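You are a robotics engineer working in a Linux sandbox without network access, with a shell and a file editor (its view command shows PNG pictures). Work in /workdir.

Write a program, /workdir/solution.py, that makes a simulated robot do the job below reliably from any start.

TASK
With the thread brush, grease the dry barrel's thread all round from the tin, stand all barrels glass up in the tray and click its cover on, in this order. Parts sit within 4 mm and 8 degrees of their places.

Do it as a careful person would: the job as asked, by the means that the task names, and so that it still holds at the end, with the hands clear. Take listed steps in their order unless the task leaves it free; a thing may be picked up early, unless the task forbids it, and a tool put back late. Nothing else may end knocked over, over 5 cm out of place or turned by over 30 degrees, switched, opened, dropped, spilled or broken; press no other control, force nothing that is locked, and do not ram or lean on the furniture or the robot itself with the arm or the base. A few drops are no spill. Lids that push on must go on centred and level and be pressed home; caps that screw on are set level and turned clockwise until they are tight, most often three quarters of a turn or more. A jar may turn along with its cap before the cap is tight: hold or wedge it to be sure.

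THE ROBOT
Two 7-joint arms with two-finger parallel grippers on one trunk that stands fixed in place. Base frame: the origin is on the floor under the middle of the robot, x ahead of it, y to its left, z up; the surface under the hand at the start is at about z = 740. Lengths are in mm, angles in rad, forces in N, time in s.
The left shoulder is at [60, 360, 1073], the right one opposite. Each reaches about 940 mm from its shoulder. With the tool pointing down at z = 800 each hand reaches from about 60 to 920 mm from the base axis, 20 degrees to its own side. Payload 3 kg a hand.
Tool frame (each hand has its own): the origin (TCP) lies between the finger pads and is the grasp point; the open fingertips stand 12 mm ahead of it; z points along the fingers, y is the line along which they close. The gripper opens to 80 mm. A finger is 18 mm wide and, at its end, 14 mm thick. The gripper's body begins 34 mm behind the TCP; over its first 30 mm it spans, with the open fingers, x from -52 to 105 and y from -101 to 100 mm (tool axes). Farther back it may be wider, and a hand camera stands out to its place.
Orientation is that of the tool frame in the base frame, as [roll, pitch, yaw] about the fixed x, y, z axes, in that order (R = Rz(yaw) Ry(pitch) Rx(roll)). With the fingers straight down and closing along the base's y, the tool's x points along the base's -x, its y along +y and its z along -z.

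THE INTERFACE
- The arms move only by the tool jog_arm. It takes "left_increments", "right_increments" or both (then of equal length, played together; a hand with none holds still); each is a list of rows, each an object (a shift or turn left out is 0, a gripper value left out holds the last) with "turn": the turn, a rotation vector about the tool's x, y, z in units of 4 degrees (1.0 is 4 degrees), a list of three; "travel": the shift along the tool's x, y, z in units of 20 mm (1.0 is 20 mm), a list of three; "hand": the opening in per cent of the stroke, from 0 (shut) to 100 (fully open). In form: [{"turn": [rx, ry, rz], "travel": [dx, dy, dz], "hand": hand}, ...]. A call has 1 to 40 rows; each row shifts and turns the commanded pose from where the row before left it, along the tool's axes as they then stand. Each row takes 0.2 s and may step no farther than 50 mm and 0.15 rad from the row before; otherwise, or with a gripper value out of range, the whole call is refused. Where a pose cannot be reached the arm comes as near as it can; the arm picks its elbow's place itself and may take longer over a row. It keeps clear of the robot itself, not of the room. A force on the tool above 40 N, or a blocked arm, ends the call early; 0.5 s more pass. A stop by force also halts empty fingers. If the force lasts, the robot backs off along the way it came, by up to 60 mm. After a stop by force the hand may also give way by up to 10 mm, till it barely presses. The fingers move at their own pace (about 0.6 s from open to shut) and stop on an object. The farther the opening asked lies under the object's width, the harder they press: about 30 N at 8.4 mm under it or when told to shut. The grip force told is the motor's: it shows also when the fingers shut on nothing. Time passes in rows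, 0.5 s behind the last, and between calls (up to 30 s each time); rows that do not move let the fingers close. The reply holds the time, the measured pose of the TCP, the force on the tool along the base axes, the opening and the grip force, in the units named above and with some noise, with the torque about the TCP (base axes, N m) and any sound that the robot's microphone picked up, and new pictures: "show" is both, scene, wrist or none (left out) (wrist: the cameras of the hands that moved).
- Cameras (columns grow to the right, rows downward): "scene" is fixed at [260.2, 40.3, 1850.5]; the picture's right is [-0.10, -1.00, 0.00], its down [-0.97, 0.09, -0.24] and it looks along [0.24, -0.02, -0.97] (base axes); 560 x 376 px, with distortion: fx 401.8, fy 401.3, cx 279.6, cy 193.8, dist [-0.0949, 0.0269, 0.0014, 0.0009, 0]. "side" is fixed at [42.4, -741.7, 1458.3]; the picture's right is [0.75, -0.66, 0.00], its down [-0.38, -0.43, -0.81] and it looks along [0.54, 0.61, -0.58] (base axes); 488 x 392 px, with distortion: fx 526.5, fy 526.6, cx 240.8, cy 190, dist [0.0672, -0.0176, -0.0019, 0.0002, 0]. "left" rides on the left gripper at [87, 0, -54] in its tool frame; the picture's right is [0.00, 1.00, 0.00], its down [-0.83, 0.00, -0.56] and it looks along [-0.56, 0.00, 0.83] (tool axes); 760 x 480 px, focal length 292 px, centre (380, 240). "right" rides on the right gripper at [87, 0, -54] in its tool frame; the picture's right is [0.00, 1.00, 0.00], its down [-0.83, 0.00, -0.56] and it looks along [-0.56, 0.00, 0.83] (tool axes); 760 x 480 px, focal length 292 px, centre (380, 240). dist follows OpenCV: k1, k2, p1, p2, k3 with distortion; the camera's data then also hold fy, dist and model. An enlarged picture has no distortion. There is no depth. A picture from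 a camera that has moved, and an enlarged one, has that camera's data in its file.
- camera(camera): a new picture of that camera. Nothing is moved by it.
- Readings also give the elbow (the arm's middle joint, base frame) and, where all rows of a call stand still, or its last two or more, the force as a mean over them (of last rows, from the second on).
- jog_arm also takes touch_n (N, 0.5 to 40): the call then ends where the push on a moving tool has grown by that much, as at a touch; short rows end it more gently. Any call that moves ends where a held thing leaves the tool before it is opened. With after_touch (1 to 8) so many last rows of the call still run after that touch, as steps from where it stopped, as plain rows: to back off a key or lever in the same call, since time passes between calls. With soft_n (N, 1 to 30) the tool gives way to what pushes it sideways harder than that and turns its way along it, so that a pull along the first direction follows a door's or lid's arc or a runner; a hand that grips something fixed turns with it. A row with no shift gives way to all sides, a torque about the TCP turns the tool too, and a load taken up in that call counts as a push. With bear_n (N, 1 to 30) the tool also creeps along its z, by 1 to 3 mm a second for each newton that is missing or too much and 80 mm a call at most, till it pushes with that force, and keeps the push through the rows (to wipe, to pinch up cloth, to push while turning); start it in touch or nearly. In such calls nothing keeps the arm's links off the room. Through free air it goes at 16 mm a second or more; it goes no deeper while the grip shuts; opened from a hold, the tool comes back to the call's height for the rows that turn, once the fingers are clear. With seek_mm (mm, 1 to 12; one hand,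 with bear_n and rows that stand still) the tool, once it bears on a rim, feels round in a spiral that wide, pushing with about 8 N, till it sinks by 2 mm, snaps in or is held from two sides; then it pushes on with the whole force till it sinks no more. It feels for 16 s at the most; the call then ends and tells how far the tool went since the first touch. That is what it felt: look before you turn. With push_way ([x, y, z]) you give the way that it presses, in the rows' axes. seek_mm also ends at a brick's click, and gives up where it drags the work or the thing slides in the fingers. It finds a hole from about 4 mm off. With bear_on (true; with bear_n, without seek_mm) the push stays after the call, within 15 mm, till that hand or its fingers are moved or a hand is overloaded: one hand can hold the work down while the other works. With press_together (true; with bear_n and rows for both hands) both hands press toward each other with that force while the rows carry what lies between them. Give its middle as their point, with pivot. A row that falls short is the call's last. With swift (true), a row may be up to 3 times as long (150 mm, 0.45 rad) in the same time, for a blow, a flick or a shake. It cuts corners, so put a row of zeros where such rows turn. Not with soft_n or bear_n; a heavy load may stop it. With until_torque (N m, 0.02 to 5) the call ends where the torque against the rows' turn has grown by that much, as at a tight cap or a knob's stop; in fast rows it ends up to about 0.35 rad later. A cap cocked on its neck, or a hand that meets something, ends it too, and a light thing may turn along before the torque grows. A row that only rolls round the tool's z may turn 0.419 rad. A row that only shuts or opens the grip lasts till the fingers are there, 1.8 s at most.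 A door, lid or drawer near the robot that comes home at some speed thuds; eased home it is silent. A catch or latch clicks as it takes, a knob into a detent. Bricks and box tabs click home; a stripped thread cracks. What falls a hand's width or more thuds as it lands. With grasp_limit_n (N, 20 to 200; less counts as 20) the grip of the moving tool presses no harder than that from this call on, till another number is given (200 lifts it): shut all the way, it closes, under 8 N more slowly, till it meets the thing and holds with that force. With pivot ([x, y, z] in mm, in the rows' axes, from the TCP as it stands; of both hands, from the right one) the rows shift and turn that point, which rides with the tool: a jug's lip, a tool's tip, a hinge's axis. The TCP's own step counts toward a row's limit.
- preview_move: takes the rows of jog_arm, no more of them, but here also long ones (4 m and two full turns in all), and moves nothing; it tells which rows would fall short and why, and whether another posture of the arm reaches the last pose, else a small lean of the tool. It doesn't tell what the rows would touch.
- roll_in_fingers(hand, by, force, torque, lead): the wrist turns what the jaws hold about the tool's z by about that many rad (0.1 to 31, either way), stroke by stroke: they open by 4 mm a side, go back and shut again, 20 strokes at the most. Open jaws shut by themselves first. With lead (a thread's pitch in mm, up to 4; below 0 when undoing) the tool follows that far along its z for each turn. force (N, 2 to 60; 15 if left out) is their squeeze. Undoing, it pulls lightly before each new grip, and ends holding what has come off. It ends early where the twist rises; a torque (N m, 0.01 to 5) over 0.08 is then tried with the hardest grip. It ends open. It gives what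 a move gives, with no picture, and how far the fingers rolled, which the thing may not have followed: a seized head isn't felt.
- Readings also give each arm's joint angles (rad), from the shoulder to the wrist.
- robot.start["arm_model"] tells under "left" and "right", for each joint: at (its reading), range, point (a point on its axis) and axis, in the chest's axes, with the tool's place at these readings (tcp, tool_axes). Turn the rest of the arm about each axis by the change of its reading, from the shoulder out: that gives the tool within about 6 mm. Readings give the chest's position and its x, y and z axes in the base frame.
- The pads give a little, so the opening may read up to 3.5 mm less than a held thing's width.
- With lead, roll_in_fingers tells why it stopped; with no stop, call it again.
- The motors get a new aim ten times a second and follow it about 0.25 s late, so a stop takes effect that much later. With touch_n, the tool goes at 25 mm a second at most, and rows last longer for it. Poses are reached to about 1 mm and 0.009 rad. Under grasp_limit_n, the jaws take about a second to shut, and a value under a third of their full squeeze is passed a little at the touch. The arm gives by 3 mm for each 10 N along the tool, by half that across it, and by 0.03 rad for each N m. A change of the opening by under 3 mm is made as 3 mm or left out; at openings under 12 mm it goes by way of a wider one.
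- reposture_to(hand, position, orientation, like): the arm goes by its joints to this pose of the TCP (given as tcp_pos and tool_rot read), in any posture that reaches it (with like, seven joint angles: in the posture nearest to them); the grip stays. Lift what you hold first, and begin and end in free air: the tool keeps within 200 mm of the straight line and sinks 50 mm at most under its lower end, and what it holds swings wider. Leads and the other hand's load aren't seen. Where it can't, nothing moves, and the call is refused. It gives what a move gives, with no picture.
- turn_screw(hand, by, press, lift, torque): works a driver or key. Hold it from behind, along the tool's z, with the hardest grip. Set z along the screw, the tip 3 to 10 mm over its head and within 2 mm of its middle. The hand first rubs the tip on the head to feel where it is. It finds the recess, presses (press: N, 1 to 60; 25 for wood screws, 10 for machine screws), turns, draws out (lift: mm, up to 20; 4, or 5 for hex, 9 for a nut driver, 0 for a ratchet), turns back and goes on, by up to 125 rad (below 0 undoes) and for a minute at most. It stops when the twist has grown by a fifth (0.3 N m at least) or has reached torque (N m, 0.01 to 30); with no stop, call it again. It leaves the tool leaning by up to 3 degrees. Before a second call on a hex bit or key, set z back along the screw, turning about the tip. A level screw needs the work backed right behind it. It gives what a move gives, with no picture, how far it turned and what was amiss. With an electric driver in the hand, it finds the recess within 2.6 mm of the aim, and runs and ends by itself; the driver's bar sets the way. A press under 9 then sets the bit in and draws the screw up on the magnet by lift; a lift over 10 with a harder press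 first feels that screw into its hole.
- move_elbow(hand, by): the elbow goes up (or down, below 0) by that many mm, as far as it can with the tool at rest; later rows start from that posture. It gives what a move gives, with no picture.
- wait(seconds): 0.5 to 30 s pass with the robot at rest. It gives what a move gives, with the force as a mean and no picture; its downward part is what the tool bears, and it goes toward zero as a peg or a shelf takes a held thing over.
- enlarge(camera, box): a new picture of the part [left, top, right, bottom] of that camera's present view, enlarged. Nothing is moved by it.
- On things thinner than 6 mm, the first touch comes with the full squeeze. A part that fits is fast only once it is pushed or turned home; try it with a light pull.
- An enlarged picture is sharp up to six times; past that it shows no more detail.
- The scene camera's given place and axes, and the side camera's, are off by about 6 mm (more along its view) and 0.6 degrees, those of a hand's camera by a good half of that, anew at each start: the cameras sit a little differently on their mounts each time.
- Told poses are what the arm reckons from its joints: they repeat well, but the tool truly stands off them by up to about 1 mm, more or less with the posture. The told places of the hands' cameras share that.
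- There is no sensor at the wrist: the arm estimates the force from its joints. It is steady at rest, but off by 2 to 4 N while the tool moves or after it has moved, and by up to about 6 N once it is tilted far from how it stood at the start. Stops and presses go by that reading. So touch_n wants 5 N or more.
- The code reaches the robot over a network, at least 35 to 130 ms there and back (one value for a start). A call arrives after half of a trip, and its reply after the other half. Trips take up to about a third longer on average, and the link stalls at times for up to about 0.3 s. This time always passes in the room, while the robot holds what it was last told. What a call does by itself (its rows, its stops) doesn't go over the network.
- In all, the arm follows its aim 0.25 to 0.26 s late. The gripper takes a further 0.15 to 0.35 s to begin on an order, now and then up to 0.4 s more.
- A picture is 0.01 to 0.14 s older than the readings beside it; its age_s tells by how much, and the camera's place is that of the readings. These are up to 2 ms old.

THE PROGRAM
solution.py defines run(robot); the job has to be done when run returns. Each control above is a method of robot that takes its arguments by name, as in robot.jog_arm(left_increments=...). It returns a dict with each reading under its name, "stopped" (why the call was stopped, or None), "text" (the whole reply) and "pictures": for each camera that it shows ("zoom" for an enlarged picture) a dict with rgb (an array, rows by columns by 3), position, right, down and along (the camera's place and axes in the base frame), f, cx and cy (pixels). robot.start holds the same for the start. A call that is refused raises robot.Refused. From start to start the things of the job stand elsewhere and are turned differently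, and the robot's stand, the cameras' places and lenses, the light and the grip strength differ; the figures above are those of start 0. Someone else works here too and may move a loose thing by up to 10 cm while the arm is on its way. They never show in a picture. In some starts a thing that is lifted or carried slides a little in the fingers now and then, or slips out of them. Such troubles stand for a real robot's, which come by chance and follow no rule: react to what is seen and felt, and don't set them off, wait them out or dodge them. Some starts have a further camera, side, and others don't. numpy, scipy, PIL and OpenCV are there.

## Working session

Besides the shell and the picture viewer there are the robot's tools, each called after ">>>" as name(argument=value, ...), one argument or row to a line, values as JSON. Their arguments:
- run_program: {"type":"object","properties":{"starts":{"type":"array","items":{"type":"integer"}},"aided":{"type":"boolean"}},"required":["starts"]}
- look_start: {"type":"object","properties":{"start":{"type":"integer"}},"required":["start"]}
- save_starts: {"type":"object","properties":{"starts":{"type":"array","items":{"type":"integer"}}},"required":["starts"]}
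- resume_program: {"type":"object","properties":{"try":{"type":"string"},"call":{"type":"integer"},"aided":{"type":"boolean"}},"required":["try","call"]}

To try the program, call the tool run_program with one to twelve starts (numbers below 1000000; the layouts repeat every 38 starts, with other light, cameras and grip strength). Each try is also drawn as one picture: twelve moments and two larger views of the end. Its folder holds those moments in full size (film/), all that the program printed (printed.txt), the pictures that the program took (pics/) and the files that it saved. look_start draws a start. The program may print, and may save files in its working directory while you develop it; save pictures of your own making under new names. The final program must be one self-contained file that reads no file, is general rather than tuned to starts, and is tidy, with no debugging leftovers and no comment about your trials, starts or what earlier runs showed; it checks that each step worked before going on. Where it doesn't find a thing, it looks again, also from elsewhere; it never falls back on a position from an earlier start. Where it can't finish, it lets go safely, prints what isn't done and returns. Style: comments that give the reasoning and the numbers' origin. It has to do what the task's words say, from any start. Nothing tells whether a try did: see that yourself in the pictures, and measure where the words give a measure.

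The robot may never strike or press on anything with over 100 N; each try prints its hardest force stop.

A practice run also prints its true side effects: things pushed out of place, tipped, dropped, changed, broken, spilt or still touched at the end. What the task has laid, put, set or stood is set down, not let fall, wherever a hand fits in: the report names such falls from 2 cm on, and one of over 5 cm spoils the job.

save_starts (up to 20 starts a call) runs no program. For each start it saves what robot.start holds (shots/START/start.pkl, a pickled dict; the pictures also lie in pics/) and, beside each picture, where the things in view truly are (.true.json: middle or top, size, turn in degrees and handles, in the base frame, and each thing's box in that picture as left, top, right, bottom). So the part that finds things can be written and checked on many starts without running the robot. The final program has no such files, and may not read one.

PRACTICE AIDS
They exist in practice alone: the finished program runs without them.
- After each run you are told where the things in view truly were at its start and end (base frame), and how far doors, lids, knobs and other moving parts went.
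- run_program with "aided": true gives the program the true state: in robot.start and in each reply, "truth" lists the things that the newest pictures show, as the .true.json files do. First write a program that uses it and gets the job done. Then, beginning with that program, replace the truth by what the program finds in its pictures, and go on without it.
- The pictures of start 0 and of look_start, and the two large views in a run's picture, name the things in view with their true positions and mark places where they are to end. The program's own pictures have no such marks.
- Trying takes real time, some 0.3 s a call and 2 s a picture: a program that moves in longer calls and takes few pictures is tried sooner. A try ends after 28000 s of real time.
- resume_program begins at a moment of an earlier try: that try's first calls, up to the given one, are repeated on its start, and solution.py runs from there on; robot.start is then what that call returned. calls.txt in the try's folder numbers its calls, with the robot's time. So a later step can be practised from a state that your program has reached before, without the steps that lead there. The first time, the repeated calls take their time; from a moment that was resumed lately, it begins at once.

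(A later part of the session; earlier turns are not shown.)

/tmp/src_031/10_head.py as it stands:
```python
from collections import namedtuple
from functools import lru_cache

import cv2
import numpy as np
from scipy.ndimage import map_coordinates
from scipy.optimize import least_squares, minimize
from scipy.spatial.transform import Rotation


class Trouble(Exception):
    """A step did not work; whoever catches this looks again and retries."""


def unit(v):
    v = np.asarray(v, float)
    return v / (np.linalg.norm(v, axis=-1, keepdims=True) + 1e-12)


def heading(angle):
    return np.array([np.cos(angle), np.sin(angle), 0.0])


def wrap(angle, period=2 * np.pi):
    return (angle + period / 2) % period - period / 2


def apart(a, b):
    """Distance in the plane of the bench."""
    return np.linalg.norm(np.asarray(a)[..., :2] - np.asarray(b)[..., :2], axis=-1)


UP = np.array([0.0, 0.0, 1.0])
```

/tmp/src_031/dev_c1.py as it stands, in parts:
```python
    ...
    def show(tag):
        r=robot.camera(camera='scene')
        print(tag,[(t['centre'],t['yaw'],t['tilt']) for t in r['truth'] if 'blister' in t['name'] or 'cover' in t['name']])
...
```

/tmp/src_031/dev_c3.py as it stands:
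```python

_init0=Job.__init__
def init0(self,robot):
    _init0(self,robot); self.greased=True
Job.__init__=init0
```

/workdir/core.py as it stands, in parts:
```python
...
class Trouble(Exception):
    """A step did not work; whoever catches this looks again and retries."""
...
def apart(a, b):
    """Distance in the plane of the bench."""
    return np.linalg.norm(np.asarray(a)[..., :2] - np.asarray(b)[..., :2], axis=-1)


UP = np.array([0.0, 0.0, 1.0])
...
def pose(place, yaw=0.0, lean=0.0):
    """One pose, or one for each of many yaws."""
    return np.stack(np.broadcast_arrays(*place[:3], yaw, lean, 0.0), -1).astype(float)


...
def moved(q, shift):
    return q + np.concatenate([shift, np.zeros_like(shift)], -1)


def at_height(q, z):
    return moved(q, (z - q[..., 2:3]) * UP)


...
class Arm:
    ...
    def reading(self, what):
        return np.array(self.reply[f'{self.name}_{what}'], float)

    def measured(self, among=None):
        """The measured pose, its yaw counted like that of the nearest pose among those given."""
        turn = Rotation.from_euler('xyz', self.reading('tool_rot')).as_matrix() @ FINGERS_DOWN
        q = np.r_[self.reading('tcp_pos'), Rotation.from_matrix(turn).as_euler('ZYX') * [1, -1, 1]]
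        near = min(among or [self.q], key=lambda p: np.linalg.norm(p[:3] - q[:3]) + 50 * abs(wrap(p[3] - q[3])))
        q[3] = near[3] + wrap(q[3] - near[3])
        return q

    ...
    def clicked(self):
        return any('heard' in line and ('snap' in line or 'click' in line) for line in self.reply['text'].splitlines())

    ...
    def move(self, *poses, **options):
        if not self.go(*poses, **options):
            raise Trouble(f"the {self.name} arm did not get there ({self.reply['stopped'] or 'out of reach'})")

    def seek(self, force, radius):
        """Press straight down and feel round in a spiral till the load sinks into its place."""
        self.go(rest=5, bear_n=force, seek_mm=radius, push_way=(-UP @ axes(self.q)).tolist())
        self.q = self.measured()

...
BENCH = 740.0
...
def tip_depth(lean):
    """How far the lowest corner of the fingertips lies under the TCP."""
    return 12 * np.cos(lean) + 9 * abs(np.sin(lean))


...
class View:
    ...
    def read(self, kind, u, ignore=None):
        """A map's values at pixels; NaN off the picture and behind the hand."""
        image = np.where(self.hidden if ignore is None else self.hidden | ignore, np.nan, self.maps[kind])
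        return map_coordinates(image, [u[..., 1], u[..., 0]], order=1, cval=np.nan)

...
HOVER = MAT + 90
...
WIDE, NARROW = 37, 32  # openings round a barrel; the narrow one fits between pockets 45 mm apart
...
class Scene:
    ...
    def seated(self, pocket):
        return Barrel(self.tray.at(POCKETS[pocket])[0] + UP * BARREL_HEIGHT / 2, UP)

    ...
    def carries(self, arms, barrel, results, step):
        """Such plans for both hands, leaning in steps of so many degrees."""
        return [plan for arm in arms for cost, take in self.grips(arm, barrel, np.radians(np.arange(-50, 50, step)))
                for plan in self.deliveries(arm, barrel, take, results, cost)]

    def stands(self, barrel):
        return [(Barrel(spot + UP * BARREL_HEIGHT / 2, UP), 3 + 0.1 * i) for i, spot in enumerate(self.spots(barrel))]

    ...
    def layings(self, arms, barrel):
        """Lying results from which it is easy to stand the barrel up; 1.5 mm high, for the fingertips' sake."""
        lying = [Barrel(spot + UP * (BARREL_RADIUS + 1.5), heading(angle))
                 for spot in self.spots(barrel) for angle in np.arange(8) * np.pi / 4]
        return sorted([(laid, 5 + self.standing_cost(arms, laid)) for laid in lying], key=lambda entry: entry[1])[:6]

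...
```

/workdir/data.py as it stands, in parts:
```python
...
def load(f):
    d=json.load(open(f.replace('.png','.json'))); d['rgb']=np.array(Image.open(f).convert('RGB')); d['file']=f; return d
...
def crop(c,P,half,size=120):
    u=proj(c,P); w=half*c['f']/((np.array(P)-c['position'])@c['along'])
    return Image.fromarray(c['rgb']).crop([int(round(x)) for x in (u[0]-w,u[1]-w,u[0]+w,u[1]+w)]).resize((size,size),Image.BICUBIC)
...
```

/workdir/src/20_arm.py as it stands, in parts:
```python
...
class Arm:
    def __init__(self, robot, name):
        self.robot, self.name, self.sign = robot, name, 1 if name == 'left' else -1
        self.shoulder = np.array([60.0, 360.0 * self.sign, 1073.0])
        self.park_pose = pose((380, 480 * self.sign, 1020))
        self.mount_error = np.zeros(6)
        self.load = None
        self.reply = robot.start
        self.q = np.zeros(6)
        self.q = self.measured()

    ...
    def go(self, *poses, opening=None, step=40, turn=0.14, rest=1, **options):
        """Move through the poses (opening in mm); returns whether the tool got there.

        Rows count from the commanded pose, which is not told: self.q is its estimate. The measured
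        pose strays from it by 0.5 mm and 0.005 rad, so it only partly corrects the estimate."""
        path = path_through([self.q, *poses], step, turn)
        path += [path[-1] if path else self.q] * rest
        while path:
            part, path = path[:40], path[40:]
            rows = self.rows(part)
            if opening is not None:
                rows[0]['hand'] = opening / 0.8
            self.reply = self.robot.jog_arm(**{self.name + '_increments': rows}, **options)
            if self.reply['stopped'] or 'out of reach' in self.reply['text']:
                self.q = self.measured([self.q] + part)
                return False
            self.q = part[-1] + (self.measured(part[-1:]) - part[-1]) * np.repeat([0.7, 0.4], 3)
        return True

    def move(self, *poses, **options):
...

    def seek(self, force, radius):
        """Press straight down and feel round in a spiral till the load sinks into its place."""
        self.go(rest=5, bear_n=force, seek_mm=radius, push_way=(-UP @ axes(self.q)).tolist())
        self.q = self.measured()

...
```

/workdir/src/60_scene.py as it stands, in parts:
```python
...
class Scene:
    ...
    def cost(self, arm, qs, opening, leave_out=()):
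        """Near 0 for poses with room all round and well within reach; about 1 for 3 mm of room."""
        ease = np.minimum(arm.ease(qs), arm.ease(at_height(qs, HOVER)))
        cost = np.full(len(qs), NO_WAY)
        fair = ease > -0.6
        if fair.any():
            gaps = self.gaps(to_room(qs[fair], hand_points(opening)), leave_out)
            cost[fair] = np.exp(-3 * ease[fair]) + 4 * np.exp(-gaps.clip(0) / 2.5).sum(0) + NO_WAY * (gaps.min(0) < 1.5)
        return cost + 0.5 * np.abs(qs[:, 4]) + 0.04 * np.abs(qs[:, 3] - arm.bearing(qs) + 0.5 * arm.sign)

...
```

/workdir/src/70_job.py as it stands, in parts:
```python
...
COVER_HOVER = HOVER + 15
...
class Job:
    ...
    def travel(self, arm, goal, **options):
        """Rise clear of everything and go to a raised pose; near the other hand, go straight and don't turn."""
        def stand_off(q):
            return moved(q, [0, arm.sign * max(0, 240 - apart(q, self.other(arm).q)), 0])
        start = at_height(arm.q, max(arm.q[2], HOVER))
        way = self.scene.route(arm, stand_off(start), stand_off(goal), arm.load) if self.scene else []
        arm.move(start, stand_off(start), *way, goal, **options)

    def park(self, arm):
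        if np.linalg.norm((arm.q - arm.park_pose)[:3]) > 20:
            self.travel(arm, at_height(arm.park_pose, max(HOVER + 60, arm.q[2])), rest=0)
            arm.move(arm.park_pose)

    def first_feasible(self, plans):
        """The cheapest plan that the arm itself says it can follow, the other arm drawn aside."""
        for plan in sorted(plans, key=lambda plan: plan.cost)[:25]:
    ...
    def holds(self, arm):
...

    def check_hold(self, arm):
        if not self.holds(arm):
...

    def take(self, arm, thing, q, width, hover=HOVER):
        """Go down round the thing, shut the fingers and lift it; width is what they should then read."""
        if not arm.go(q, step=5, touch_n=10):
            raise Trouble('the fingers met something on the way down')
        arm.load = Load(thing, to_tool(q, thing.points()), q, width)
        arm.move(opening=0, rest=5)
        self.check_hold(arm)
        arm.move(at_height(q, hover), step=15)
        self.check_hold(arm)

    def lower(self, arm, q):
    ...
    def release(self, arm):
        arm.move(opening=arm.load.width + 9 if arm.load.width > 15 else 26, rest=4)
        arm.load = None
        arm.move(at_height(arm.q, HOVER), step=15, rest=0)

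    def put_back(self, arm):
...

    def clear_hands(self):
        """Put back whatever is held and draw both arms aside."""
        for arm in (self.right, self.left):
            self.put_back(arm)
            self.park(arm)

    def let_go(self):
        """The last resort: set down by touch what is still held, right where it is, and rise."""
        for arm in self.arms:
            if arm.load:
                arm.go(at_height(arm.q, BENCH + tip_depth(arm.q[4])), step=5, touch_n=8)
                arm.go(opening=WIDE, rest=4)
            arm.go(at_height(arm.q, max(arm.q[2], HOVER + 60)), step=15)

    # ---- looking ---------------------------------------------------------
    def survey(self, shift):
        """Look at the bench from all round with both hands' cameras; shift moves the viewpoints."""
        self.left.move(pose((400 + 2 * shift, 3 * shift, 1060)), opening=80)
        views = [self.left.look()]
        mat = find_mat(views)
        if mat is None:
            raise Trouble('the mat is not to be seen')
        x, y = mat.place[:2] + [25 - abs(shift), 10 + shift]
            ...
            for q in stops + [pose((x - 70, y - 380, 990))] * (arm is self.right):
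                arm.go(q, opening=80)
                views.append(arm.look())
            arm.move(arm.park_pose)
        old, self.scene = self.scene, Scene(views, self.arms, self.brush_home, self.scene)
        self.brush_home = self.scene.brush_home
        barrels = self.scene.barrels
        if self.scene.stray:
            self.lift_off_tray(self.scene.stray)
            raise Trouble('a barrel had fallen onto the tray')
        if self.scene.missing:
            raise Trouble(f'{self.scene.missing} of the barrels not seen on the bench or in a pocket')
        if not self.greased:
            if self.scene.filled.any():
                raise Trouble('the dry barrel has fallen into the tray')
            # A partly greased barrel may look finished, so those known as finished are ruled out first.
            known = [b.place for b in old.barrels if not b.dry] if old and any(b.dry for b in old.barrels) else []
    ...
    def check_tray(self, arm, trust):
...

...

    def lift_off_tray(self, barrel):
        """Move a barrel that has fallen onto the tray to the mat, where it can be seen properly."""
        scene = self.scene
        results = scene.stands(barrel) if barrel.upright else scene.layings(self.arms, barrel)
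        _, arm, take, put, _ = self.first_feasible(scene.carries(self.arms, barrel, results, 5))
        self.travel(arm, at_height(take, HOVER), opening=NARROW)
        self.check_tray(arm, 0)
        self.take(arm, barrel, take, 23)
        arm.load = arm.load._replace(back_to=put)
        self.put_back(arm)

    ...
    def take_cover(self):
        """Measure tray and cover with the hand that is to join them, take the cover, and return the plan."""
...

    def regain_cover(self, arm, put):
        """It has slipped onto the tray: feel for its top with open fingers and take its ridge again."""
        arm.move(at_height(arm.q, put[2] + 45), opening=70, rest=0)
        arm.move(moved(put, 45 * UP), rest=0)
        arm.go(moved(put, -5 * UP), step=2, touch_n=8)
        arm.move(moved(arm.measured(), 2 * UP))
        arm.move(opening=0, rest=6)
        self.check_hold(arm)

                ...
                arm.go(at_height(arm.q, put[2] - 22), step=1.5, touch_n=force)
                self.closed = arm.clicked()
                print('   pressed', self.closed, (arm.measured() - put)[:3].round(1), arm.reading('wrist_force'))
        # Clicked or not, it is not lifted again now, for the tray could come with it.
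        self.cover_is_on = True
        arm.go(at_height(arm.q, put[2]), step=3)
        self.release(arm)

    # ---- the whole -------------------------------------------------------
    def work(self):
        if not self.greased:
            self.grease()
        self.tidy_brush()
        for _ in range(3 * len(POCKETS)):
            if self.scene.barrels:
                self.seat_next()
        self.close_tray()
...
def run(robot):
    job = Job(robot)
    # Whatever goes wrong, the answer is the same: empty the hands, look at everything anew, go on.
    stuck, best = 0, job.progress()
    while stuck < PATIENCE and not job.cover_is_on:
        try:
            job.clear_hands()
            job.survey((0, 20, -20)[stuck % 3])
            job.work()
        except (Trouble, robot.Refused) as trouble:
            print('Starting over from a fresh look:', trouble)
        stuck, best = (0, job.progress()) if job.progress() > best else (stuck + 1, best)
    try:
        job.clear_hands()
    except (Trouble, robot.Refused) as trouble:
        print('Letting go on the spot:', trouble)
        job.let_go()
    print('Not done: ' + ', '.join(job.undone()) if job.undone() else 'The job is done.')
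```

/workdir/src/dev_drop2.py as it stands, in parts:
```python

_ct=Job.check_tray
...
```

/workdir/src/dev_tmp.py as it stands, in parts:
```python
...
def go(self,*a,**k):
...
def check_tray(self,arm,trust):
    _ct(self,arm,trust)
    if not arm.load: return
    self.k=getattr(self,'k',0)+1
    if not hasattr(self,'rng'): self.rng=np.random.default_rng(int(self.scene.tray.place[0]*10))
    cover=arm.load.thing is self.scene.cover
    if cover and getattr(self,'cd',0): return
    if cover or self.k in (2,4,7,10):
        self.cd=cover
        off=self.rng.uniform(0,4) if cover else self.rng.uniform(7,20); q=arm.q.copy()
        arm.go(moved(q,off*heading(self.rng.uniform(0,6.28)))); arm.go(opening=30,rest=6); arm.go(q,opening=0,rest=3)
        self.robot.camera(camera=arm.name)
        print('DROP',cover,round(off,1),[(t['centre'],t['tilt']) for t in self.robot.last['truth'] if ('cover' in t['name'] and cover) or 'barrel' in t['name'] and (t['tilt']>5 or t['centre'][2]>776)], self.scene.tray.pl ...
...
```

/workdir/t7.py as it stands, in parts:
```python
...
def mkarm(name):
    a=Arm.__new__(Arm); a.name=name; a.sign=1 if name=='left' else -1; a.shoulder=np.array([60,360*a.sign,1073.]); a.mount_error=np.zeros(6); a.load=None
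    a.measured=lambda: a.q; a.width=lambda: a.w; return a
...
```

```bash
cd /workdir && cat > show.sh <<'E'
for d in runs/$1_*; do echo == $d; grep -v "held\|inplace\|^plan.*seat_next\|lower stopped\|   lower -\?[01]\." $d/out.txt | sed 's/; the commanded pose[^\[]*//; s/the force on the tool changed by as much as was asked/touch/; s/Starting over from a fresh look/>>/' | cut -c1-150; done
E
sh show.sh 036
```

```text
== runs/036_start38
DROP False 11.1 [([605.0, -33.0, 792.0], 0)] [589.2 -44.7 752. ]
>>: the left hand has lost its hold
   stray 1.06
plan 75 t 154 survey 0 right 3.1 [604.3, -32.5, 809.0, 1.1, 0.0] [460.0, 100.0, 787.0, 1.4, 0.0]
>>: a barrel had fallen onto the tray
DROP False 9.3 [([617.0, -64.0, 783.0], 54)] [588.5 -45.7 752. ]
>>: the right hand has lost its hold
   stray 0.66
>>: no way to reach it
   stray 0.67
>>: no way to reach it
   stray 0.69
>>: no way to reach it
   stray 0.69
>>: no way to reach it
   stray 0.7
>>: no way to reach it
   stray 0.67
>>: no way to reach it
   stray 0.69
>>: no way to reach it
   stray 0.69
>>: no way to reach it
   stray 0.68
>>: no way to reach it
Not done: standing all barrels in the tray, clicking the cover on
== runs/036_start43
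DROP False 12.3 [([771.0, 62.0, 792.0], 0), ([891.0, 194.0, 752.0], 90)] [735.4  59.6 752. ]
>>: the left hand has lost its hold
   stray 1.07
plan 73 t 148 survey 0 left 3.3 [769.8, 63.8, 809.7, -2.6, -0.1] [530.3, 209.8, 787.7, -0.7, -0.1]
>>: a barrel had fallen onto the tray
DROP False 19.7 [([891.0, 194.0, 752.0], 90), ([802.0, 109.0, 792.0], 0)] [735.5  59.8 752. ]
>>: the left hand has lost its hold
   stray 0.94
plan 154 t 327 survey 0 left 3.3 [801.0, 110.9, 809.7, -1.3, 0.1] [530.3, 160.0, 787.7, -3.0, 0.1]
>>: a barrel had fallen onto the tray
DROP False 15.0 [([891.0, 194.0, 752.0], 90), ([744.0, 105.0, 792.0], 0)] [735.3  59.8 752. ]
>>: the left hand has lost its hold
   stray 1.03
plan 251 t 532 survey 0 left 3.1 [743.9, 106.7, 809.0, -0.2, 0.0] [600.0, 130.0, 787.0, -0.9, 0.0]
>>: a barrel had fallen onto the tray
DROP False 19.3 [([718.0, 83.0, 792.0], 0), ([891.0, 194.0, 752.0], 90)] [735.2  60.4 752. ]
>>: the left hand has lost its hold
   stray 1.01
plan 350 t 738 survey 0 left 3.2 [718.4, 84.3, 809.0, 0.2, 0.0] [600.0, 130.0, 787.0, -0.9, 0.0]
>>: a barrel had fallen onto the tray
plan 435 t 926 close_tray 0 right 1.0 [853.4, -296.9, 784.8, -0.1, 0.2] [734.1, 60.2, 812.3, 0.5, 0.2]
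plan 448 t 954 close_tray 0 right 1.0 [853.3, -298.4, 784.8, -0.1, 0.2] [734.1, 60.2, 812.3, 0.5, 0.2]
DROP True 1.9 [([736.0, 65.0, 796.0], 5)] [734.7  60.6 752. ]
  # 461 close_tray stopped in row 4 (right hand): touch[]
  # 464 close_tray>regain_cover stopped in row 25 (right hand): touch[]
   touch 7.2 [-0.4  1.   7.2]
   seek False [5.9 2.5 3.3]
  # 468 close_tray stopped in row 10 (right hand): touch[]
   pressed False [7.2 2.  3.2] [-1.1  2.1  3.5]
  # 469 close_tray stopped in row 17 (right hand): the force on the tool passed its limit at 42 N (the readings are from after the stop)[]
   pressed False [9.  2.4 3.2] [-4.5  0.7  6.1]
Not done: clicking the cover on
== runs/036_start47
DROP False 11.1 [([714.0, -128.0, 782.0], 50)] [ 690.9 -143.9  752. ]
>>: the right hand has lost its hold
   stray 0.72
plan 73 t 146 survey 0 left 6.6 [717.1, -134.6, 791.9, -1.2, 0.3] [497.8, 72.2, 770.4, -0.8, -0.1]
>>: a barrel had fallen onto the tray
DROP False 15.7 [([699.0, -158.0, 792.0], 0), ([491.0, 77.0, 764.0], 90)] [ 690.8 -144.1  752. ]
>>: the right hand has lost its hold
   stray 0.96
plan 154 t 325 survey 0 right 3.1 [699.5, -158.8, 809.0, 0.8, 0.0] [570.0, 0.0, 787.0, 1.2, 0.0]
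>>: a barrel had fallen onto the tray
DROP False 10.6 [([710.0, -208.0, 782.0], 52), ([491.0, 77.0, 764.0], 90)] [ 690.3 -144.3  752. ]
>>: the right hand has lost its hold
   stray 0.21
>>: 1 of the barrels not seen on the bench or in a pocket
   stray 0.2
>>: 1 of the barrels not seen on the bench or in a pocket
   stray 0.19
>>: 1 of the barrels not seen on the bench or in a pocket
   stray 0.19
>>: 1 of the barrels not seen on the bench or in a pocket
   stray 0.19
>>: 1 of the barrels not seen on the bench or in a pocket
   stray 0.2
>>: 1 of the barrels not seen on the bench or in a pocket
   stray 0.2
>>: 1 of the barrels not seen on the bench or in a pocket
   stray 0.21
>>: 1 of the barrels not seen on the bench or in a pocket
   stray 0.2
>>: 1 of the barrels not seen on the bench or in a pocket
Not done: standing all barrels in the tray, clicking the cover on
== runs/036_start53
DROP False 13.8 [([809.0, -7.0, 792.0], 0)] [764.9 -50.5 752. ]
>>: the left hand has lost its hold
   stray 1.08
plan 75 t 156 survey 0 right 3.5 [807.7, -7.4, 810.9, 0.5, 0.3] [580.1, 69.0, 788.9, 1.6, 0.3]
>>: a barrel had fallen onto the tray
DROP False 10.6 [([777.0, -17.0, 782.0], 53)] [765.3 -50.8 752. ]
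>>: the right hand has lost its hold
   stray 0.09
>>: 1 of the barrels not seen on the bench or in a pocket
   stray 0.12
>>: 1 of the barrels not seen on the bench or in a pocket
   stray 0.13
>>: 1 of the barrels not seen on the bench or in a pocket
   stray 0.1
>>: 1 of the barrels not seen on the bench or in a pocket
   stray 0.12
>>: 1 of the barrels not seen on the bench or in a pocket
   stray 0.1
>>: 1 of the barrels not seen on the bench or in a pocket
   stray 0.09
>>: 1 of the barrels not seen on the bench or in a pocket
   stray 0.12
>>: 1 of the barrels not seen on the bench or in a pocket
   stray 0.13
>>: 1 of the barrels not seen on the bench or in a pocket
Not done: standing all barrels in the tray, clicking the cover on
```

```bash
cd /workdir && grep -h "touch \|seek\|pressed" runs/031_*/out.txt runs/03[23]_*/out.txt | grep -v stopped | paste -sd' ' | sed 's/   touch/\n/g'
```

```text
 True [ 0.2 -0.6  0.3]    pressed True [ 1.   0.3 -0.7] [-0.4 -1.   4.4] 
 True [ 0.9 -0.4  0.4]    pressed True [ 1.7  0.4 -0.6] [-0.3  0.2  2.1] 
 True [0.7 0.6 0.5]    pressed True [ 0.9  0.3 -0.4] [-2.4 -0.8  2.2] 
 True [ 0.7 -0.4  1.1]    pressed True [ 1.7 -0.1 -0. ] [-1.2  2.   4.3] 
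 True [ 0.7 -0.   1.1]    pressed True [ 1.2  0.2 -0.3] [ 0.4 -1.4  2.2] 
 True [0.4 0.3 0.6]    pressed True [ 1.  -0.  -0.5] [0.  1.3 5. ] 
 True [0.5 0.1 0.3]    pressed True [ 1.3  0.5 -1. ] [-1.  -1.9  3.6] 
 True [ 0.2 -0.5  0.5]    pressed True [ 1.1 -0.4 -0.7] [-1.9 -1.1  3.7] 
 False [0.4 0.2 1.5]    seek False [ 6.6 -1.9  1.3]    pressed True [ 8.6 -2.   0.1] [-0.6  0.2 -0.1] 
 True [ 0.3 -0.3  0.7]    pressed True [ 1.6 -1.  -0.3] [-0.8  0.4  2.2] 
 True [ 0.7  0.3 -0. ]    pressed True [ 1.2  0.4 -1. ] [-1.6 -0.3  2.1]
```

```bash
cd /workdir && python3 - <<'E'
p='src/70_job.py'; s=open(p).read()
old=s[s.index("    def regain_cover("):s.index("    # ---- the whole")]
new='''    def lay_cover_on(self, arm, put):
        self.travel(arm, at_height(put, COVER_HOVER))
        self.check_hold(arm)
        self.check_tray(arm, 0)
        # Within 2.5 mm of its place the cover drops over the tray and rests 1.3 mm short of home.
        # Farther off it lands on the tray's top, where pressing would wedge it: feel for the place first.
        arm.move(moved(put, 16 * UP), step=5, touch_n=9, rest=0)
        arm.go(moved(put, -2 * UP), step=2, touch_n=8)
        print('   touch', (arm.q - put)[2].round(1), (arm.measured() - put)[:3].round(1))
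        if self.holds(arm) and arm.q[2] > put[2] + 1.7:
            arm.seek(25, 6)
            print('   seek', arm.clicked(), (arm.measured() - put)[:3].round(1))
            self.closed = arm.clicked()
        self.check_hold(arm)

    def regain_cover(self, arm, put):
        """It has slipped onto the tray: feel for its top with open fingers and take its ridge again."""
        arm.move(at_height(arm.q, put[2] + 45), opening=70, rest=0)
        arm.move(moved(put, 45 * UP), rest=0)
        arm.go(moved(put, -5 * UP), step=2, touch_n=8)
        arm.move(moved(arm.measured(), 2 * UP))
        arm.move(opening=0, rest=6)
        self.check_hold(arm)

    def close_tray(self):
        _, arm, _, put, _ = self.take_cover()
        try:
            self.lay_cover_on(arm, put)
        except Trouble:
            if self.holds(arm) or apart(arm.q, put) > 20:
                raise
            self.regain_cover(arm, put)
        # It clicks at 10 to 20 N; the second push stays under the arm's limit of 40.
        for force in (24, 37):
            if not self.closed:
                if arm.measured()[2] > put[2] + 2.5:
                    raise Trouble('the cover does not go over the tray')
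                arm.go(at_height(arm.q, put[2] - 22), step=1.5, touch_n=force)
                self.closed = arm.clicked()
                print('   pressed', self.closed, (arm.measured() - put)[:3].round(1), arm.reading('wrist_force'))
        # Clicked or not, it is not lifted again now, for the tray could come with it.
        self.cover_is_on = True
        arm.go(at_height(arm.q, put[2]), step=3)
        self.release(arm)

'''
s=s.replace(old,new)
old=s[s.index("    def lift_off_tray"):s.index("        self.travel(arm, at_height(take, HOVER), opening=NARROW)")]
new='''    def lift_off_tray(self):
        """Move a barrel that has fallen onto the tray to the mat, or first a seated one that is in its way."""
        scene, barrel = self.scene, self.scene.stray
        results = scene.stands(barrel) if barrel.upright else scene.layings(self.arms, barrel)
        plans = scene.carries(self.arms, barrel, results, 5)
        if not plans and scene.filled.any():
            pocket = min(np.flatnonzero(scene.filled), key=lambda k: apart(scene.seated(k).place, barrel.place))
            scene.barrels.append(barrel)
            scene.stray, scene.filled[pocket] = scene.seated(pocket), False
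            return self.lift_off_tray()
        _, arm, take, put, _ = self.first_feasible(plans)
'''
s=s.replace(old,new).replace("self.lift_off_tray(self.scene.stray)","self.lift_off_tray()")
open(p,'w').write(s)
E
sed -i 's/if cover or self.k in (2,4,7,10):/if cover or (self.k in (2,4,7,10) and "dry" not in min([t for t in self.robot.last["truth"] if "barrel" in t["name"]],key=lambda t:np.linalg.norm(arm.q[:3]-t["centre"]))["name"]):/' src/dev_drop2.py;  cat src/dev_log.py src/dev_c3.py src/dev_drop2.py > src/dev_tmp.py; ./mk.sh dev_tmp.py
```

```text
(no output)
```

>>> run_program(
  starts=[38,47,53],
  aided=true,
)

```text
start 38: the program ran to its end; ended at 773 s after 363 calls; force stops 0; side effects: none; picture: runs/037_start38/film.png
truly, at the start (base frame, mm): thread brush middle [420.0, -95.0, 774.0], turned 90.0 degrees; dry barrel middle [692.0, -39.0, 770.0], turned -128.0 degrees; small blister tray middle [590.0, -45.0, 763.0], turned -90.0 degrees; finished barrel middle [427.0, 76.0, 770.0], turned 19.0 degrees; finished barrel middle [493.0, 280.0, 770.0], turned -170.0 degrees; finished barrel middle [499.0, 26.0, 770.0], turned -10.0 degrees; finished barrel middle [677.0, 278.0, 770.0], turned -40.0 degrees; finished barrel middle [476.0, -104.0, 770.0], turned -99.0 degrees; finished barrel middle [708.0, 184.0, 770.0], turned -34.0 degrees; finished barrel middle [586.0, 253.0, 770.0], turned -30.0 degrees; small clear cover middle [575.0, -422.0, 762.0], turned 80.0 degrees; grease tin middle [517.0, -193.0, 762.0], turned -81.0 degrees; lot hole plate middle [575.0, 165.0, 754.0], turned -94.0 degrees
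truly, at the end (base frame, mm): thread brush middle [420.0, -95.0, 774.0], turned 90.0 degrees; dry barrel middle [608.0, -114.0, 774.0], turned -158.0 degrees; small blister tray middle [586.0, -45.0, 763.0], turned -92.0 degrees; finished barrel middle [610.0, 22.0, 774.0], turned 3.0 degrees; finished barrel middle [609.0, -21.0, 774.0], turned 165.0 degrees; finished barrel middle [394.0, 126.0, 764.0], turned 45.0 degrees; finished barrel middle [566.0, 23.0, 774.0], turned -36.0 degrees; finished barrel middle [562.0, -66.0, 774.0], turned -100.0 degrees; finished barrel middle [564.0, -23.0, 774.0], turned -41.0 degrees; finished barrel middle [607.0, -69.0, 774.0], turned -56.0 degrees; small clear cover middle [575.0, -422.0, 762.0], turned 80.0 degrees; lot hole plate middle [569.0, 165.0, 754.0], turned -94.0 degrees; grease tin middle [517.0, -193.0, 762.0], turned -81.0 degrees

start 47: the program ran to its end; ended at 1274 s after 576 calls; force stops 0; side effects: none; picture: runs/037_start47/film.png
truly, at the start (base frame, mm): thread brush middle [520.0, -195.0, 774.0], turned 90.0 degrees; dry barrel middle [743.0, -354.0, 758.0], turned 139.0 degrees; small blister tray middle [690.0, -145.0, 763.0], turned -90.0 degrees; finished barrel middle [594.0, -57.0, 770.0], turned 41.0 degrees; finished barrel middle [653.0, -14.0, 770.0], turned -170.0 degrees; finished barrel middle [766.0, 176.0, 770.0], turned -46.0 degrees; finished barrel middle [617.0, 177.0, 770.0], turned -106.0 degrees; finished barrel middle [500.0, 142.0, 770.0], turned -135.0 degrees; finished barrel middle [501.0, 88.0, 770.0], turned 144.0 degrees; finished barrel middle [749.0, -282.0, 770.0], turned 29.0 degrees; small clear cover middle [635.0, -489.0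, 762.0], turned 151.0 degrees; grease tin middle [587.0, -275.0, 762.0], turned -81.0 degrees; lot hole plate middle [675.0, 65.0, 754.0], turned -94.0 degrees
truly, at the end (base frame, mm): thread brush middle [520.0, -195.0, 774.0], turned 90.0 degrees; dry barrel middle [719.0, -221.0, 774.0], turned 165.0 degrees; small blister tray middle [698.0, -152.0, 763.0], turned -91.0 degrees; finished barrel middle [722.0, -176.0, 774.0], turned -25.0 degrees; finished barrel middle [676.0, -219.0, 774.0], turned 150.0 degrees; finished barrel middle [676.0, -176.0, 774.0], turned -44.0 degrees; finished barrel middle [678.0, -85.0, 774.0], turned -87.0 degrees; finished barrel middle [723.0, -85.0, 774.0], turned -161.0 degrees; finished barrel middle [722.0, -131.0, 774.0], turned 134.0 degrees; finished barrel middle [677.0, -129.0, 774.0], turned 8.0 degrees; small clear cover middle [698.0, -152.0, 790.0], turned -91.0 degrees; grease tin middle [587.0, -275.0, 762.0], turned -81.0 degrees

start 53: the program ran to its end; ended at 985 s after 464 calls; force stops 0; side effects: none; picture: runs/037_start53/film.png
truly, at the start (base frame, mm): thread brush middle [620.0, -95.0, 774.0], turned 90.0 degrees; dry barrel middle [711.0, 62.0, 770.0], turned 47.0 degrees; small blister tray middle [766.0, -50.0, 763.0], turned 18.0 degrees; finished barrel middle [559.0, -127.0, 770.0], turned -31.0 degrees; finished barrel middle [812.0, 72.0, 770.0], turned 42.0 degrees; finished barrel middle [901.0, 55.0, 770.0], turned 85.0 degrees; finished barrel middle [620.0, 186.0, 770.0], turned 120.0 degrees; finished barrel middle [775.0, 272.0, 770.0], turned 111.0 degrees; finished barrel middle [869.0, 274.0, 770.0], turned -131.0 degrees; finished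 barrel middle [718.0, 271.0, 770.0], turned -166.0 degrees; small clear cover middle [721.0, -438.0, 762.0], turned 54.0 degrees; grease tin middle [691.0, -185.0, 762.0], turned -94.0 degrees; lot hole plate middle [775.0, 165.0, 754.0], turned -94.0 degrees
truly, at the end (base frame, mm): thread brush middle [620.0, -95.0, 774.0], turned 90.0 degrees; finished barrel middle [823.0, -8.0, 774.0], turned 142.0 degrees; small blister tray middle [767.0, -51.0, 763.0], turned 18.0 degrees; finished barrel middle [839.0, -51.0, 774.0], turned -139.0 degrees; finished barrel middle [753.0, -79.0, 774.0], turned 74.0 degrees; finished barrel middle [709.0, -92.0, 774.0], turned -68.0 degrees; finished barrel middle [736.0, -36.0, 774.0], turned 155.0 degrees; finished barrel middle [695.0, -51.0, 774.0], turned -136.0 degrees; finished barrel middle [796.0, -64.0, 774.0], turned 121.0 degrees; dry barrel middle [781.0, -23.0, 774.0], turned 33.0 degrees; small clear cover middle [767.0, -51.0, 790.0], turned 18.0 degrees
```

```bash
cd /workdir && sh show.sh 037
```

```text
== runs/037_start38
DROP False 19.8 [([613.0, -61.0, 784.0], 114)] [589.1 -44.7 752. ]
>>: the left hand has lost its hold
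   stray 0.61
plan 75 t 154 survey 0 right 6.8 [611.0, -59.5, 788.5, 1.2, 0.0] [450.0, 185.0, 768.0, 1.6, 0.0]
   lower 6.0 [-0.5  0.2  0.5]
>>: a barrel had fallen onto the tray
DROP False 9.5 [([610.0, -73.0, 782.0], 53), ([450.0, 188.0, 764.0], 90)] [585.  -45.1 752. ]
>>: the right hand has lost its hold
   stray 0.65
plan 156 t 332 survey 0 right 6.4 [610.7, -77.8, 795.0, 2.0, -0.6] [670.0, -212.2, 771.0, 1.6, 0.2]
>>: a barrel had fallen onto the tray
  # 247 seat_next>take_barrel>take stopped in row 16 (left hand): touch[]
>>: the fingers met something on the way down
   lower 2.6 [-0.7  2.5  0.5]
DROP False 10.3 [([562.0, -118.0, 783.0], 54)] [584.1 -45.5 752. ]
>>: the right hand has lost its hold
   stray 0.62
plan 344 t 728 survey 0 right 7.3 [562.0, -125.3, 794.6, 1.6, -0.4] [398.8, 121.2, 770.4, 2.4, 0.3]
  # 350 survey>lift_off_tray>put_back>travel None ['right hand out of reach, approached as far as the arm can: row 14 (row 14: the arm would meet the 
>>: the right arm did not get there (out of reach)
  # 351 clear_hands>put_back>travel None ['right hand out of reach, approached as far as the arm can: row 3 (row 3: the arm would meet the other arm; 
>>: the right arm did not get there (out of reach)
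  # 352 clear_hands>put_back>travel None ['right hand out of reach, approached as far as the arm can: row 3 (row 3: the arm would meet the other arm; 
>>: the right arm did not get there (out of reach)
  # 353 clear_hands>put_back>travel None ['right hand out of reach, approached as far as the arm can: row 3 (row 3: the arm would meet the other arm; 
>>: the right arm did not get there (out of reach)
  # 354 clear_hands>put_back>travel None ['right hand out of reach, approached as far as the arm can: row 3 (row 3: the arm would meet the other arm; 
>>: the right arm did not get there (out of reach)
  # 355 clear_hands>put_back>travel None ['right hand out of reach, approached as far as the arm can: row 3 (row 3: the arm would meet the other arm; 
>>: the right arm did not get there (out of reach)
  # 356 clear_hands>put_back>travel None ['right hand out of reach, approached as far as the arm can: row 3 (row 3: the arm would meet the other arm; 
>>: the right arm did not get there (out of reach)
  # 357 clear_hands>put_back>travel None ['right hand out of reach, approached as far as the arm can: row 3 (row 3: the arm would meet the other arm; 
>>: the right arm did not get there (out of reach)
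  # 358 clear_hands>put_back>travel None ['right hand out of reach, approached as far as the arm can: row 3 (row 3: the arm would meet the other arm; 
>>: the right arm did not get there (out of reach)
  # 359 clear_hands>put_back>travel None ['right hand out of reach, approached as far as the arm can: row 3 (row 3: the arm would meet the other arm; 
Letting go on the spot: the right arm did not get there (out of reach)
  # 361 let_go stopped in row 20 (right hand): touch[]
  # 363 let_go None ['right hand out of reach, approached as far as the arm can: row 9 (row 9: the arm would meet the other arm; short by 6.0 mm and 0
Not done: standing all barrels in the tray, clicking the cover on
== runs/037_start47
DROP False 19.8 [([693.0, -120.0, 792.0], 0)] [ 691.  -143.9  752. ]
>>: the right hand has lost its hold
   stray 0.94
plan 73 t 146 survey 0 right 3.1 [694.0, -121.5, 809.0, 0.9, 0.0] [550.0, 10.0, 787.0, 1.2, 0.0]
>>: a barrel had fallen onto the tray
DROP False 19.7 [([730.0, -159.0, 792.0], 0)] [ 690.9 -144.3  752. ]
>>: the right hand has lost its hold
   stray 0.81
plan 154 t 322 survey 0 right 3.1 [730.6, -157.1, 809.0, 1.6, 0.0] [570.0, 0.0, 787.0, 1.2, 0.0]
>>: a barrel had fallen onto the tray
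DROP False 8.5 [([718.0, -211.0, 782.0], 52)] [ 690.3 -144.3  752. ]
>>: the right hand has lost its hold
   stray 0.59
plan 253 t 532 survey 0 right 3.5 [713.7, -167.2, 791.0, 1.5, 0.0] [570.0, 0.0, 787.0, 1.2, 0.0]
>>: a barrel had fallen onto the tray
   stray 0.63
plan 284 t 607 survey 0 right 7.3 [724.8, -207.0, 793.3, 0.4, 0.2] [550.0, 92.2, 768.8, 1.6, -0.6]
   lower 2.1 [-2.2 -1.7 -0.7]
>>: a barrel had fallen onto the tray
   lower 12.7 [-3.  -1.7 -0.3]
   lower* 0.8
DROP False 13.9 [([547.0, 79.0, 764.0], 90), ([654.0, -126.0, 792.0], 3)] [ 690.4 -145.1  752. ]
>>: the right hand has lost its hold
   stray 0.89
plan 380 t 815 survey 0 right 3.1 [654.0, -126.9, 809.0, 0.9, 0.0] [580.0, -10.0, 787.0, 1.1, 0.0]
>>: a barrel had fallen onto the tray
   lower 12.7 [-1.   1.1  2.2]
   lower* 1.2
>>: a barrel is not where it was
>>: a barrel is not where it was
>>: a barrel is not where it was
plan 539 t 1198 close_tray 0 right 1.0 [636.2, -487.7, 784.1, -0.5, -0.1] [697.9, -151.6, 811.6, 1.6, -0.1]
plan 552 t 1226 close_tray 0 right 1.0 [636.3, -488.3, 784.1, -0.5, -0.1] [698.0, -150.5, 811.6, 1.6, -0.1]
DROP True 1.2 [([698.0, -153.0, 791.0], 0)] [ 698.  -150.9  752. ]
  # 565 close_tray>lay_cover_on stopped in row 5 (right hand): touch[]
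   touch 14.7 [ 0.9 -0.7 14.7]
  # 568 close_tray>regain_cover stopped in row 26 (right hand): touch[]
  # 571 close_tray stopped in row 11 (right hand): touch['heard: snap']
   pressed True [ 0.2  0.5 -0.5] [-0.7 -1.5  4.2]
The job is done.
== runs/037_start53
DROP False 17.0 [([830.0, -24.0, 792.0], 0)] [765.  -50.9 752. ]
>>: the left hand has lost its hold
   stray 1.05
plan 75 t 156 survey 0 left 3.8 [827.9, -23.8, 811.9, -0.7, 0.5] [580.0, 72.0, 789.9, -1.6, 0.5]
>>: a barrel had fallen onto the tray
>>: a barrel is not where it was
DROP False 18.3 [([732.0, -79.0, 792.0], 0)] [765.5 -50.3 752. ]
>>: the left hand has lost its hold
   stray 1.06
plan 287 t 610 survey 0 right 3.1 [731.4, -80.6, 809.0, 0.9, 0.0] [580.0, 70.0, 787.0, 1.2, 0.0]
>>: a barrel had fallen onto the tray
DROP False 9.3 [([714.0, -92.0, 782.0], 49)] [765.1 -50.4 752. ]
>>: the left hand has lost its hold
   stray 0.72
plan 384 t 810 survey 0 left 7.1 [719.9, -93.3, 794.6, 0.0, 0.4] [630.0, 167.6, 770.4, -1.6, -0.3]
plan 427 t 910 close_tray 0 right 1.0 [720.9, -439.6, 784.1, 0.9, 0.1] [764.1, -51.7, 811.6, 0.3, 0.1]
plan 440 t 938 close_tray 0 right 1.0 [720.7, -439.4, 784.1, 0.9, 0.1] [764.1, -51.6, 811.6, 0.3, 0.1]
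DROP True 0.2 [([765.0, -50.0, 791.0], 0)] [764.4 -51.5 752. ]
  # 453 close_tray>lay_cover_on stopped in row 5 (right hand): touch[]
   touch 14.4 [ 0.4  0.4 14.4]
  # 456 close_tray>regain_cover stopped in row 25 (right hand): touch[]
  # 459 close_tray stopped in row 12 (right hand): touch['heard: snap']
   pressed True [ 0.1 -0.1 -0.7] [ 0.  -1.5  0.6]
The job is done.
```

```bash
cd /workdir && grep -v inplace runs/037_start47/out.txt | sed -n '/^plan 380/,/^plan 539/p' | cut -c1-140; grep -B3 -A3 "not where" runs/037_start53/out.txt | cut -c1-140; grep -B2 "met some" runs/037_start38/out.txt | cut -c1-140;  grep "# 350" runs/037_start38/out.txt
```

```text
plan 380 t 815 survey 0 right 3.1 [654.0, -126.9, 809.0, 0.9, 0.0] [580.0, -10.0, 787.0, 1.1, 0.0]
   lower 0.4 [-2.4 -0.4  3. ]
Starting over from a fresh look: a barrel had fallen onto the tray
plan 411 t 888 seat_next 0 right 0.6 [581.6, -9.9, 787.0, 1.1, 0.0] [668.1, -122.5, 791.0, 0.8, 0.0]
   held 419 finished  [ 0.5 -0.5 -0.7] tilt 0
   lower -0.5 [-0.9 -1.6  4.7]
plan 427 t 926 seat_next 0 left 0.8 [766.3, 176.6, 788.4, -0.8, 0.2] [666.6, -167.0, 792.4, -0.7, 0.2]
   held 435 finished  [-2.7 -0.3 -0.2] tilt 0
  # 438 seat_next>deliver>lower>lower stopped in row 7 (left hand): the force on the tool changed by as much as was asked; the commanded pos
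   lower 12.7 [-1.   1.1  2.2]
  # 439 seat_next>deliver stopped in row 5 (left hand): it sank and bears again, or is held from two sides; the commanded pose is now the me
   lower* 1.2
plan 442 t 960 seat_next 0 left 4.5 [548.2, 90.7, 769.5, -1.6, 0.6] [550.8, 4.6, 782.3, -1.4, -1.0]
Starting over from a fresh look: a barrel is not where it was
plan 465 t 1011 seat_next 0 left 4.5 [548.0, 90.5, 769.5, -1.6, 0.6] [575.4, -2.9, 782.3, -2.6, -1.0]
Starting over from a fresh look: a barrel is not where it was
plan 488 t 1068 seat_next 0 left 4.5 [548.3, 91.0, 769.5, -1.6, 0.6] [575.4, -2.9, 782.3, -2.6, -1.0]
Starting over from a fresh look: a barrel is not where it was
plan 511 t 1127 seat_next 0 left 4.5 [547.4, 91.1, 769.5, -1.6, 0.6] [575.4, -2.9, 782.3, -2.6, -1.0]
   lower -0.2 [1.5 4.1 5.5]
plan 525 t 1174 seat_next 0 right 0.6 [580.0, 0.0, 787.0, 1.1, 0.0] [674.8, -218.2, 791.0, 0.8, 0.0]
   held 533 finished  [ 0.2 -0.3  0.4] tilt 0
   lower -0.1 [-1.2 -0.6  3.6]
plan 539 t 1198 close_tray 0 right 1.0 [636.2, -487.7, 784.1, -0.5, -0.1] [697.9, -151.6, 811.6, 1.6, -0.1]
   inplace thing 1.0 0.4
   lower 0.2 [ 0.6 -3.   2. ]
plan 138 t 305 seat_next 0 left 1.1 [718.4, 269.0, 788.4, -0.7, -0.2] [736.0, -37.0, 792.4, -2.6, -0.2]
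Starting over from a fresh look: a barrel is not where it was
plan 161 t 350 seat_next 0 left 1.1 [646.3, 235.6, 788.4, -0.7, -0.2] [735.5, -37.1, 792.4, -2.6, -0.2]
  # 168 seat_next>deliver>travel stopped in row 14 (left hand): the held thing left the tool; the commanded pose is now the measured one []
Starting over from a fresh look: the left arm did not get there (stopped in row 14 (left hand): the held thing left the tool; the commanded 
plan 243 t 512 seat_next 0 left 4.5 [449.8, 174.4, 769.1, -1.6, -0.9] [469.2, 75.0, 783.1, -1.4, 0.7]
  # 247 seat_next>take_barrel>take stopped in row 16 (left hand): the force on the tool changed by as much as was asked; the commanded pose 
Starting over from a fresh look: the fingers met something on the way down
  # 350 survey>lift_off_tray>put_back>travel None ['right hand out of reach, approached as far as the arm can: row 14 (row 14: the arm would meet the other arm; short by 9.0 mm and 0.035 rad)']
```

```bash
cd /workdir && ls runs/037_start38/film | tail -3; grep "^35[0-1] " runs/037_start38/drift.txt; python3 -c "
from PIL import Image
import glob
f=sorted(glob.glob('runs/037_start38/film/*'))
print(f[-4:])
Image.open('runs/037_start38/film.png').crop((640,400,1280,600)).resize((1280,400)).save('view/a.png')"
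```

```text
09_503s.png
10_623s.png
11_773s.png
350 r travel [ 6.2 -6.9 -0.2] [-28. -18.   2.] [-1.3  1.5 -1.7] 22.7
351 r travel [ 6.2 -7.1 -0.1] [-29. -20.   2.] [-1.3  1.6 -1.7] 22.7
['runs/037_start38/film/08_364s.png', 'runs/037_start38/film/09_503s.png', 'runs/037_start38/film/10_623s.png', 'runs/037_start38/film/11_773s.png']
```

View /workdir/view/a.png

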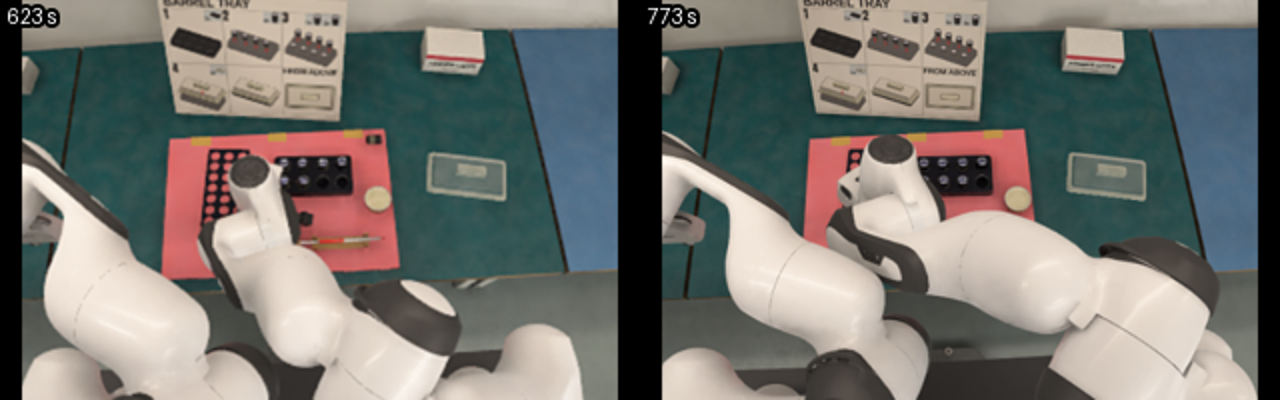

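```bash
cd /workdir && python3 - <<'E'
p='src/20_arm.py'; s=open(p).read()
s=s.replace('''        self.load = None
        self.reply''','''        self.load = None
        self.missed = []  # poses that it failed to get to
        self.reply''')
s=s.replace('''                self.q = self.measured([self.q] + part)
                return False
''','''                self.q = self.measured([self.q] + part)
                if not self.reply['stopped']:
                    self.missed += poses[-1:]
                return False
''')
s=s.replace('''    def seek(self''','''    def raise_elbow(self):
        """The elbow swivels of itself over many moves, and may end up in the other arm's way."""
        print('   elbow', self.name, self.reading('elbow'))
        if self.reading('elbow')[2] < self.shoulder[2] + 290:
            with suppress(self.robot.Refused):
                self.reply = self.robot.move_elbow(hand=self.name, by=150)
                print('   elbow up', self.reading('elbow'), (self.measured() - self.q).round(3), self.reply['text'][:200])

    def seek(self''')
open(p,'w').write(s)
p='src/10_head.py'; s=open(p).read()
s=s.replace("from functools","from contextlib import suppress\nfrom functools")
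open(p,'w').write(s)
p='src/60_scene.py'; s=open(p).read()
s=s.replace('''        return cost + 0.5 * np.abs(qs[:, 4])''','''        for missed in arm.missed:
            cost += 3 * (apart(qs, missed) < 15) * (np.abs(qs[:, 3] - missed[3]) < 0.4)
        return cost + 0.5 * np.abs(qs[:, 4])''')
open(p,'w').write(s)
p='src/70_job.py'; s=open(p).read()
s=s.replace('''            arm.move(arm.park_pose)

    def first''','''            arm.move(arm.park_pose)
            arm.raise_elbow()

    def first''')
s=s.replace('''            arm.move(arm.park_pose)
        old,''','''            arm.move(arm.park_pose)
            arm.raise_elbow()
        old,''')
s=s.replace('''        if not arm.go(q, step=5, touch_n=10):
            raise Trouble('the fingers met something on the way down')
''','''        if not arm.go(q, step=5, touch_n=10):
            # Touching down up to 4 mm early, as on the hole plate, still leaves a good grip.
            if not arm.reply['stopped'] or arm.measured()[2] > q[2] + 4:
                arm.missed.append(q)
                raise Trouble('the fingers did not get all the way down')
            q = at_height(q, arm.measured()[2] + 1)
            arm.move(q)
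''')
s=s.replace("        arm.move(opening=arm.load.width + 9","        arm.go(opening=arm.load.width + 9")
old=s[s.index("    def clear_hands(self):"):s.index("    # ---- looking")]
new='''    def let_go(self, arm):
        """The last resort: set down by touch what is still held, right where it is."""
        if self.holds(arm):
            arm.go(at_height(arm.q, BENCH + tip_depth(arm.q[4])), step=5, touch_n=8)
        if arm.load:
            self.release(arm)

    def clear_hands(self):
        """Put back whatever is held and draw both arms aside."""
        for arm in (self.right, self.left):
            try:
                self.put_back(arm)
            except Trouble:
                self.let_go(arm)
            self.park(arm)

'''
s=s.replace(old,new)
s=s.replace('''        print('Letting go on the spot:', trouble)
        job.let_go()
''','''        print('The arms could not be drawn aside:', trouble)
        for arm in job.arms:
            with suppress(Trouble, robot.Refused):
                job.let_go(arm)
''')
open(p,'w').write(s)
E
grep -n "class FakeArm" t_util.py; sed -i 's/a.load=None$/a.load=None; a.missed=[]/' t_surv.py t7.py; ./mk.sh dev_log.py; sed -i 's/inplace\\|/inplace\\|elbow left\\|elbow right\\|/' show.sh
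```

```text
5:class FakeArm:
```

>>> run_program(
  starts=[128],
  aided=true,
)

```text
start 128: the program ran to its end; ended at 1684 s after 768 calls; force stops 0; side effects: none; picture: runs/038_start128/film.png
truly, at the start (base frame, mm): thread brush middle [570.0, -45.0, 774.0], turned 90.0 degrees; dry barrel middle [783.0, 4.0, 770.0], turned -127.0 degrees; small blister tray middle [765.0, -156.0, 763.0], turned 72.0 degrees; finished barrel middle [684.0, 304.0, 770.0], turned 161.0 degrees; finished barrel middle [885.0, 187.0, 752.0], turned -88.0 degrees; finished barrel middle [770.0, 320.0, 770.0], turned 149.0 degrees; finished barrel middle [555.0, 112.0, 770.0], turned -171.0 degrees; finished barrel middle [727.0, 6.0, 770.0], turned -150.0 degrees; finished barrel middle [724.0, 109.0, 770.0], turned -35.0 degrees; finished barrel middle [804.0, 110.0, 770.0], turned -140.0 degrees; small clear cover middle [827.0, -385.0, 762.0], turned -167.0 degrees; lot hole plate middle [725.0, 215.0, 754.0], turned -94.0 degrees; grease tin middle [634.0, -117.0, 762.0], turned -93.0 degrees
truly, at the end (base frame, mm): thread brush middle [569.0, -45.0, 774.0], turned 90.0 degrees; dry barrel middle [872.0, -231.0, 770.0], turned 179.0 degrees; small blister tray middle [802.0, -244.0, 758.0], turned 32.0 degrees; finished barrel middle [849.0, -190.0, 773.0], turned 158.0 degrees; finished barrel middle [797.0, -278.0, 766.0], turned 14.0 degrees; finished barrel middle [734.0, -262.0, 768.0], turned 87.0 degrees; finished barrel middle [834.0, -254.0, 768.0], turned 123.0 degrees; finished barrel middle [772.0, -239.0, 770.0], turned 158.0 degrees; finished barrel middle [810.0, -216.0, 771.0], turned -79.0 degrees; finished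 barrel middle [759.0, -301.0, 765.0], turned 134.0 degrees; small clear cover middle [828.0, -386.0, 762.0], turned -167.0 degrees
```

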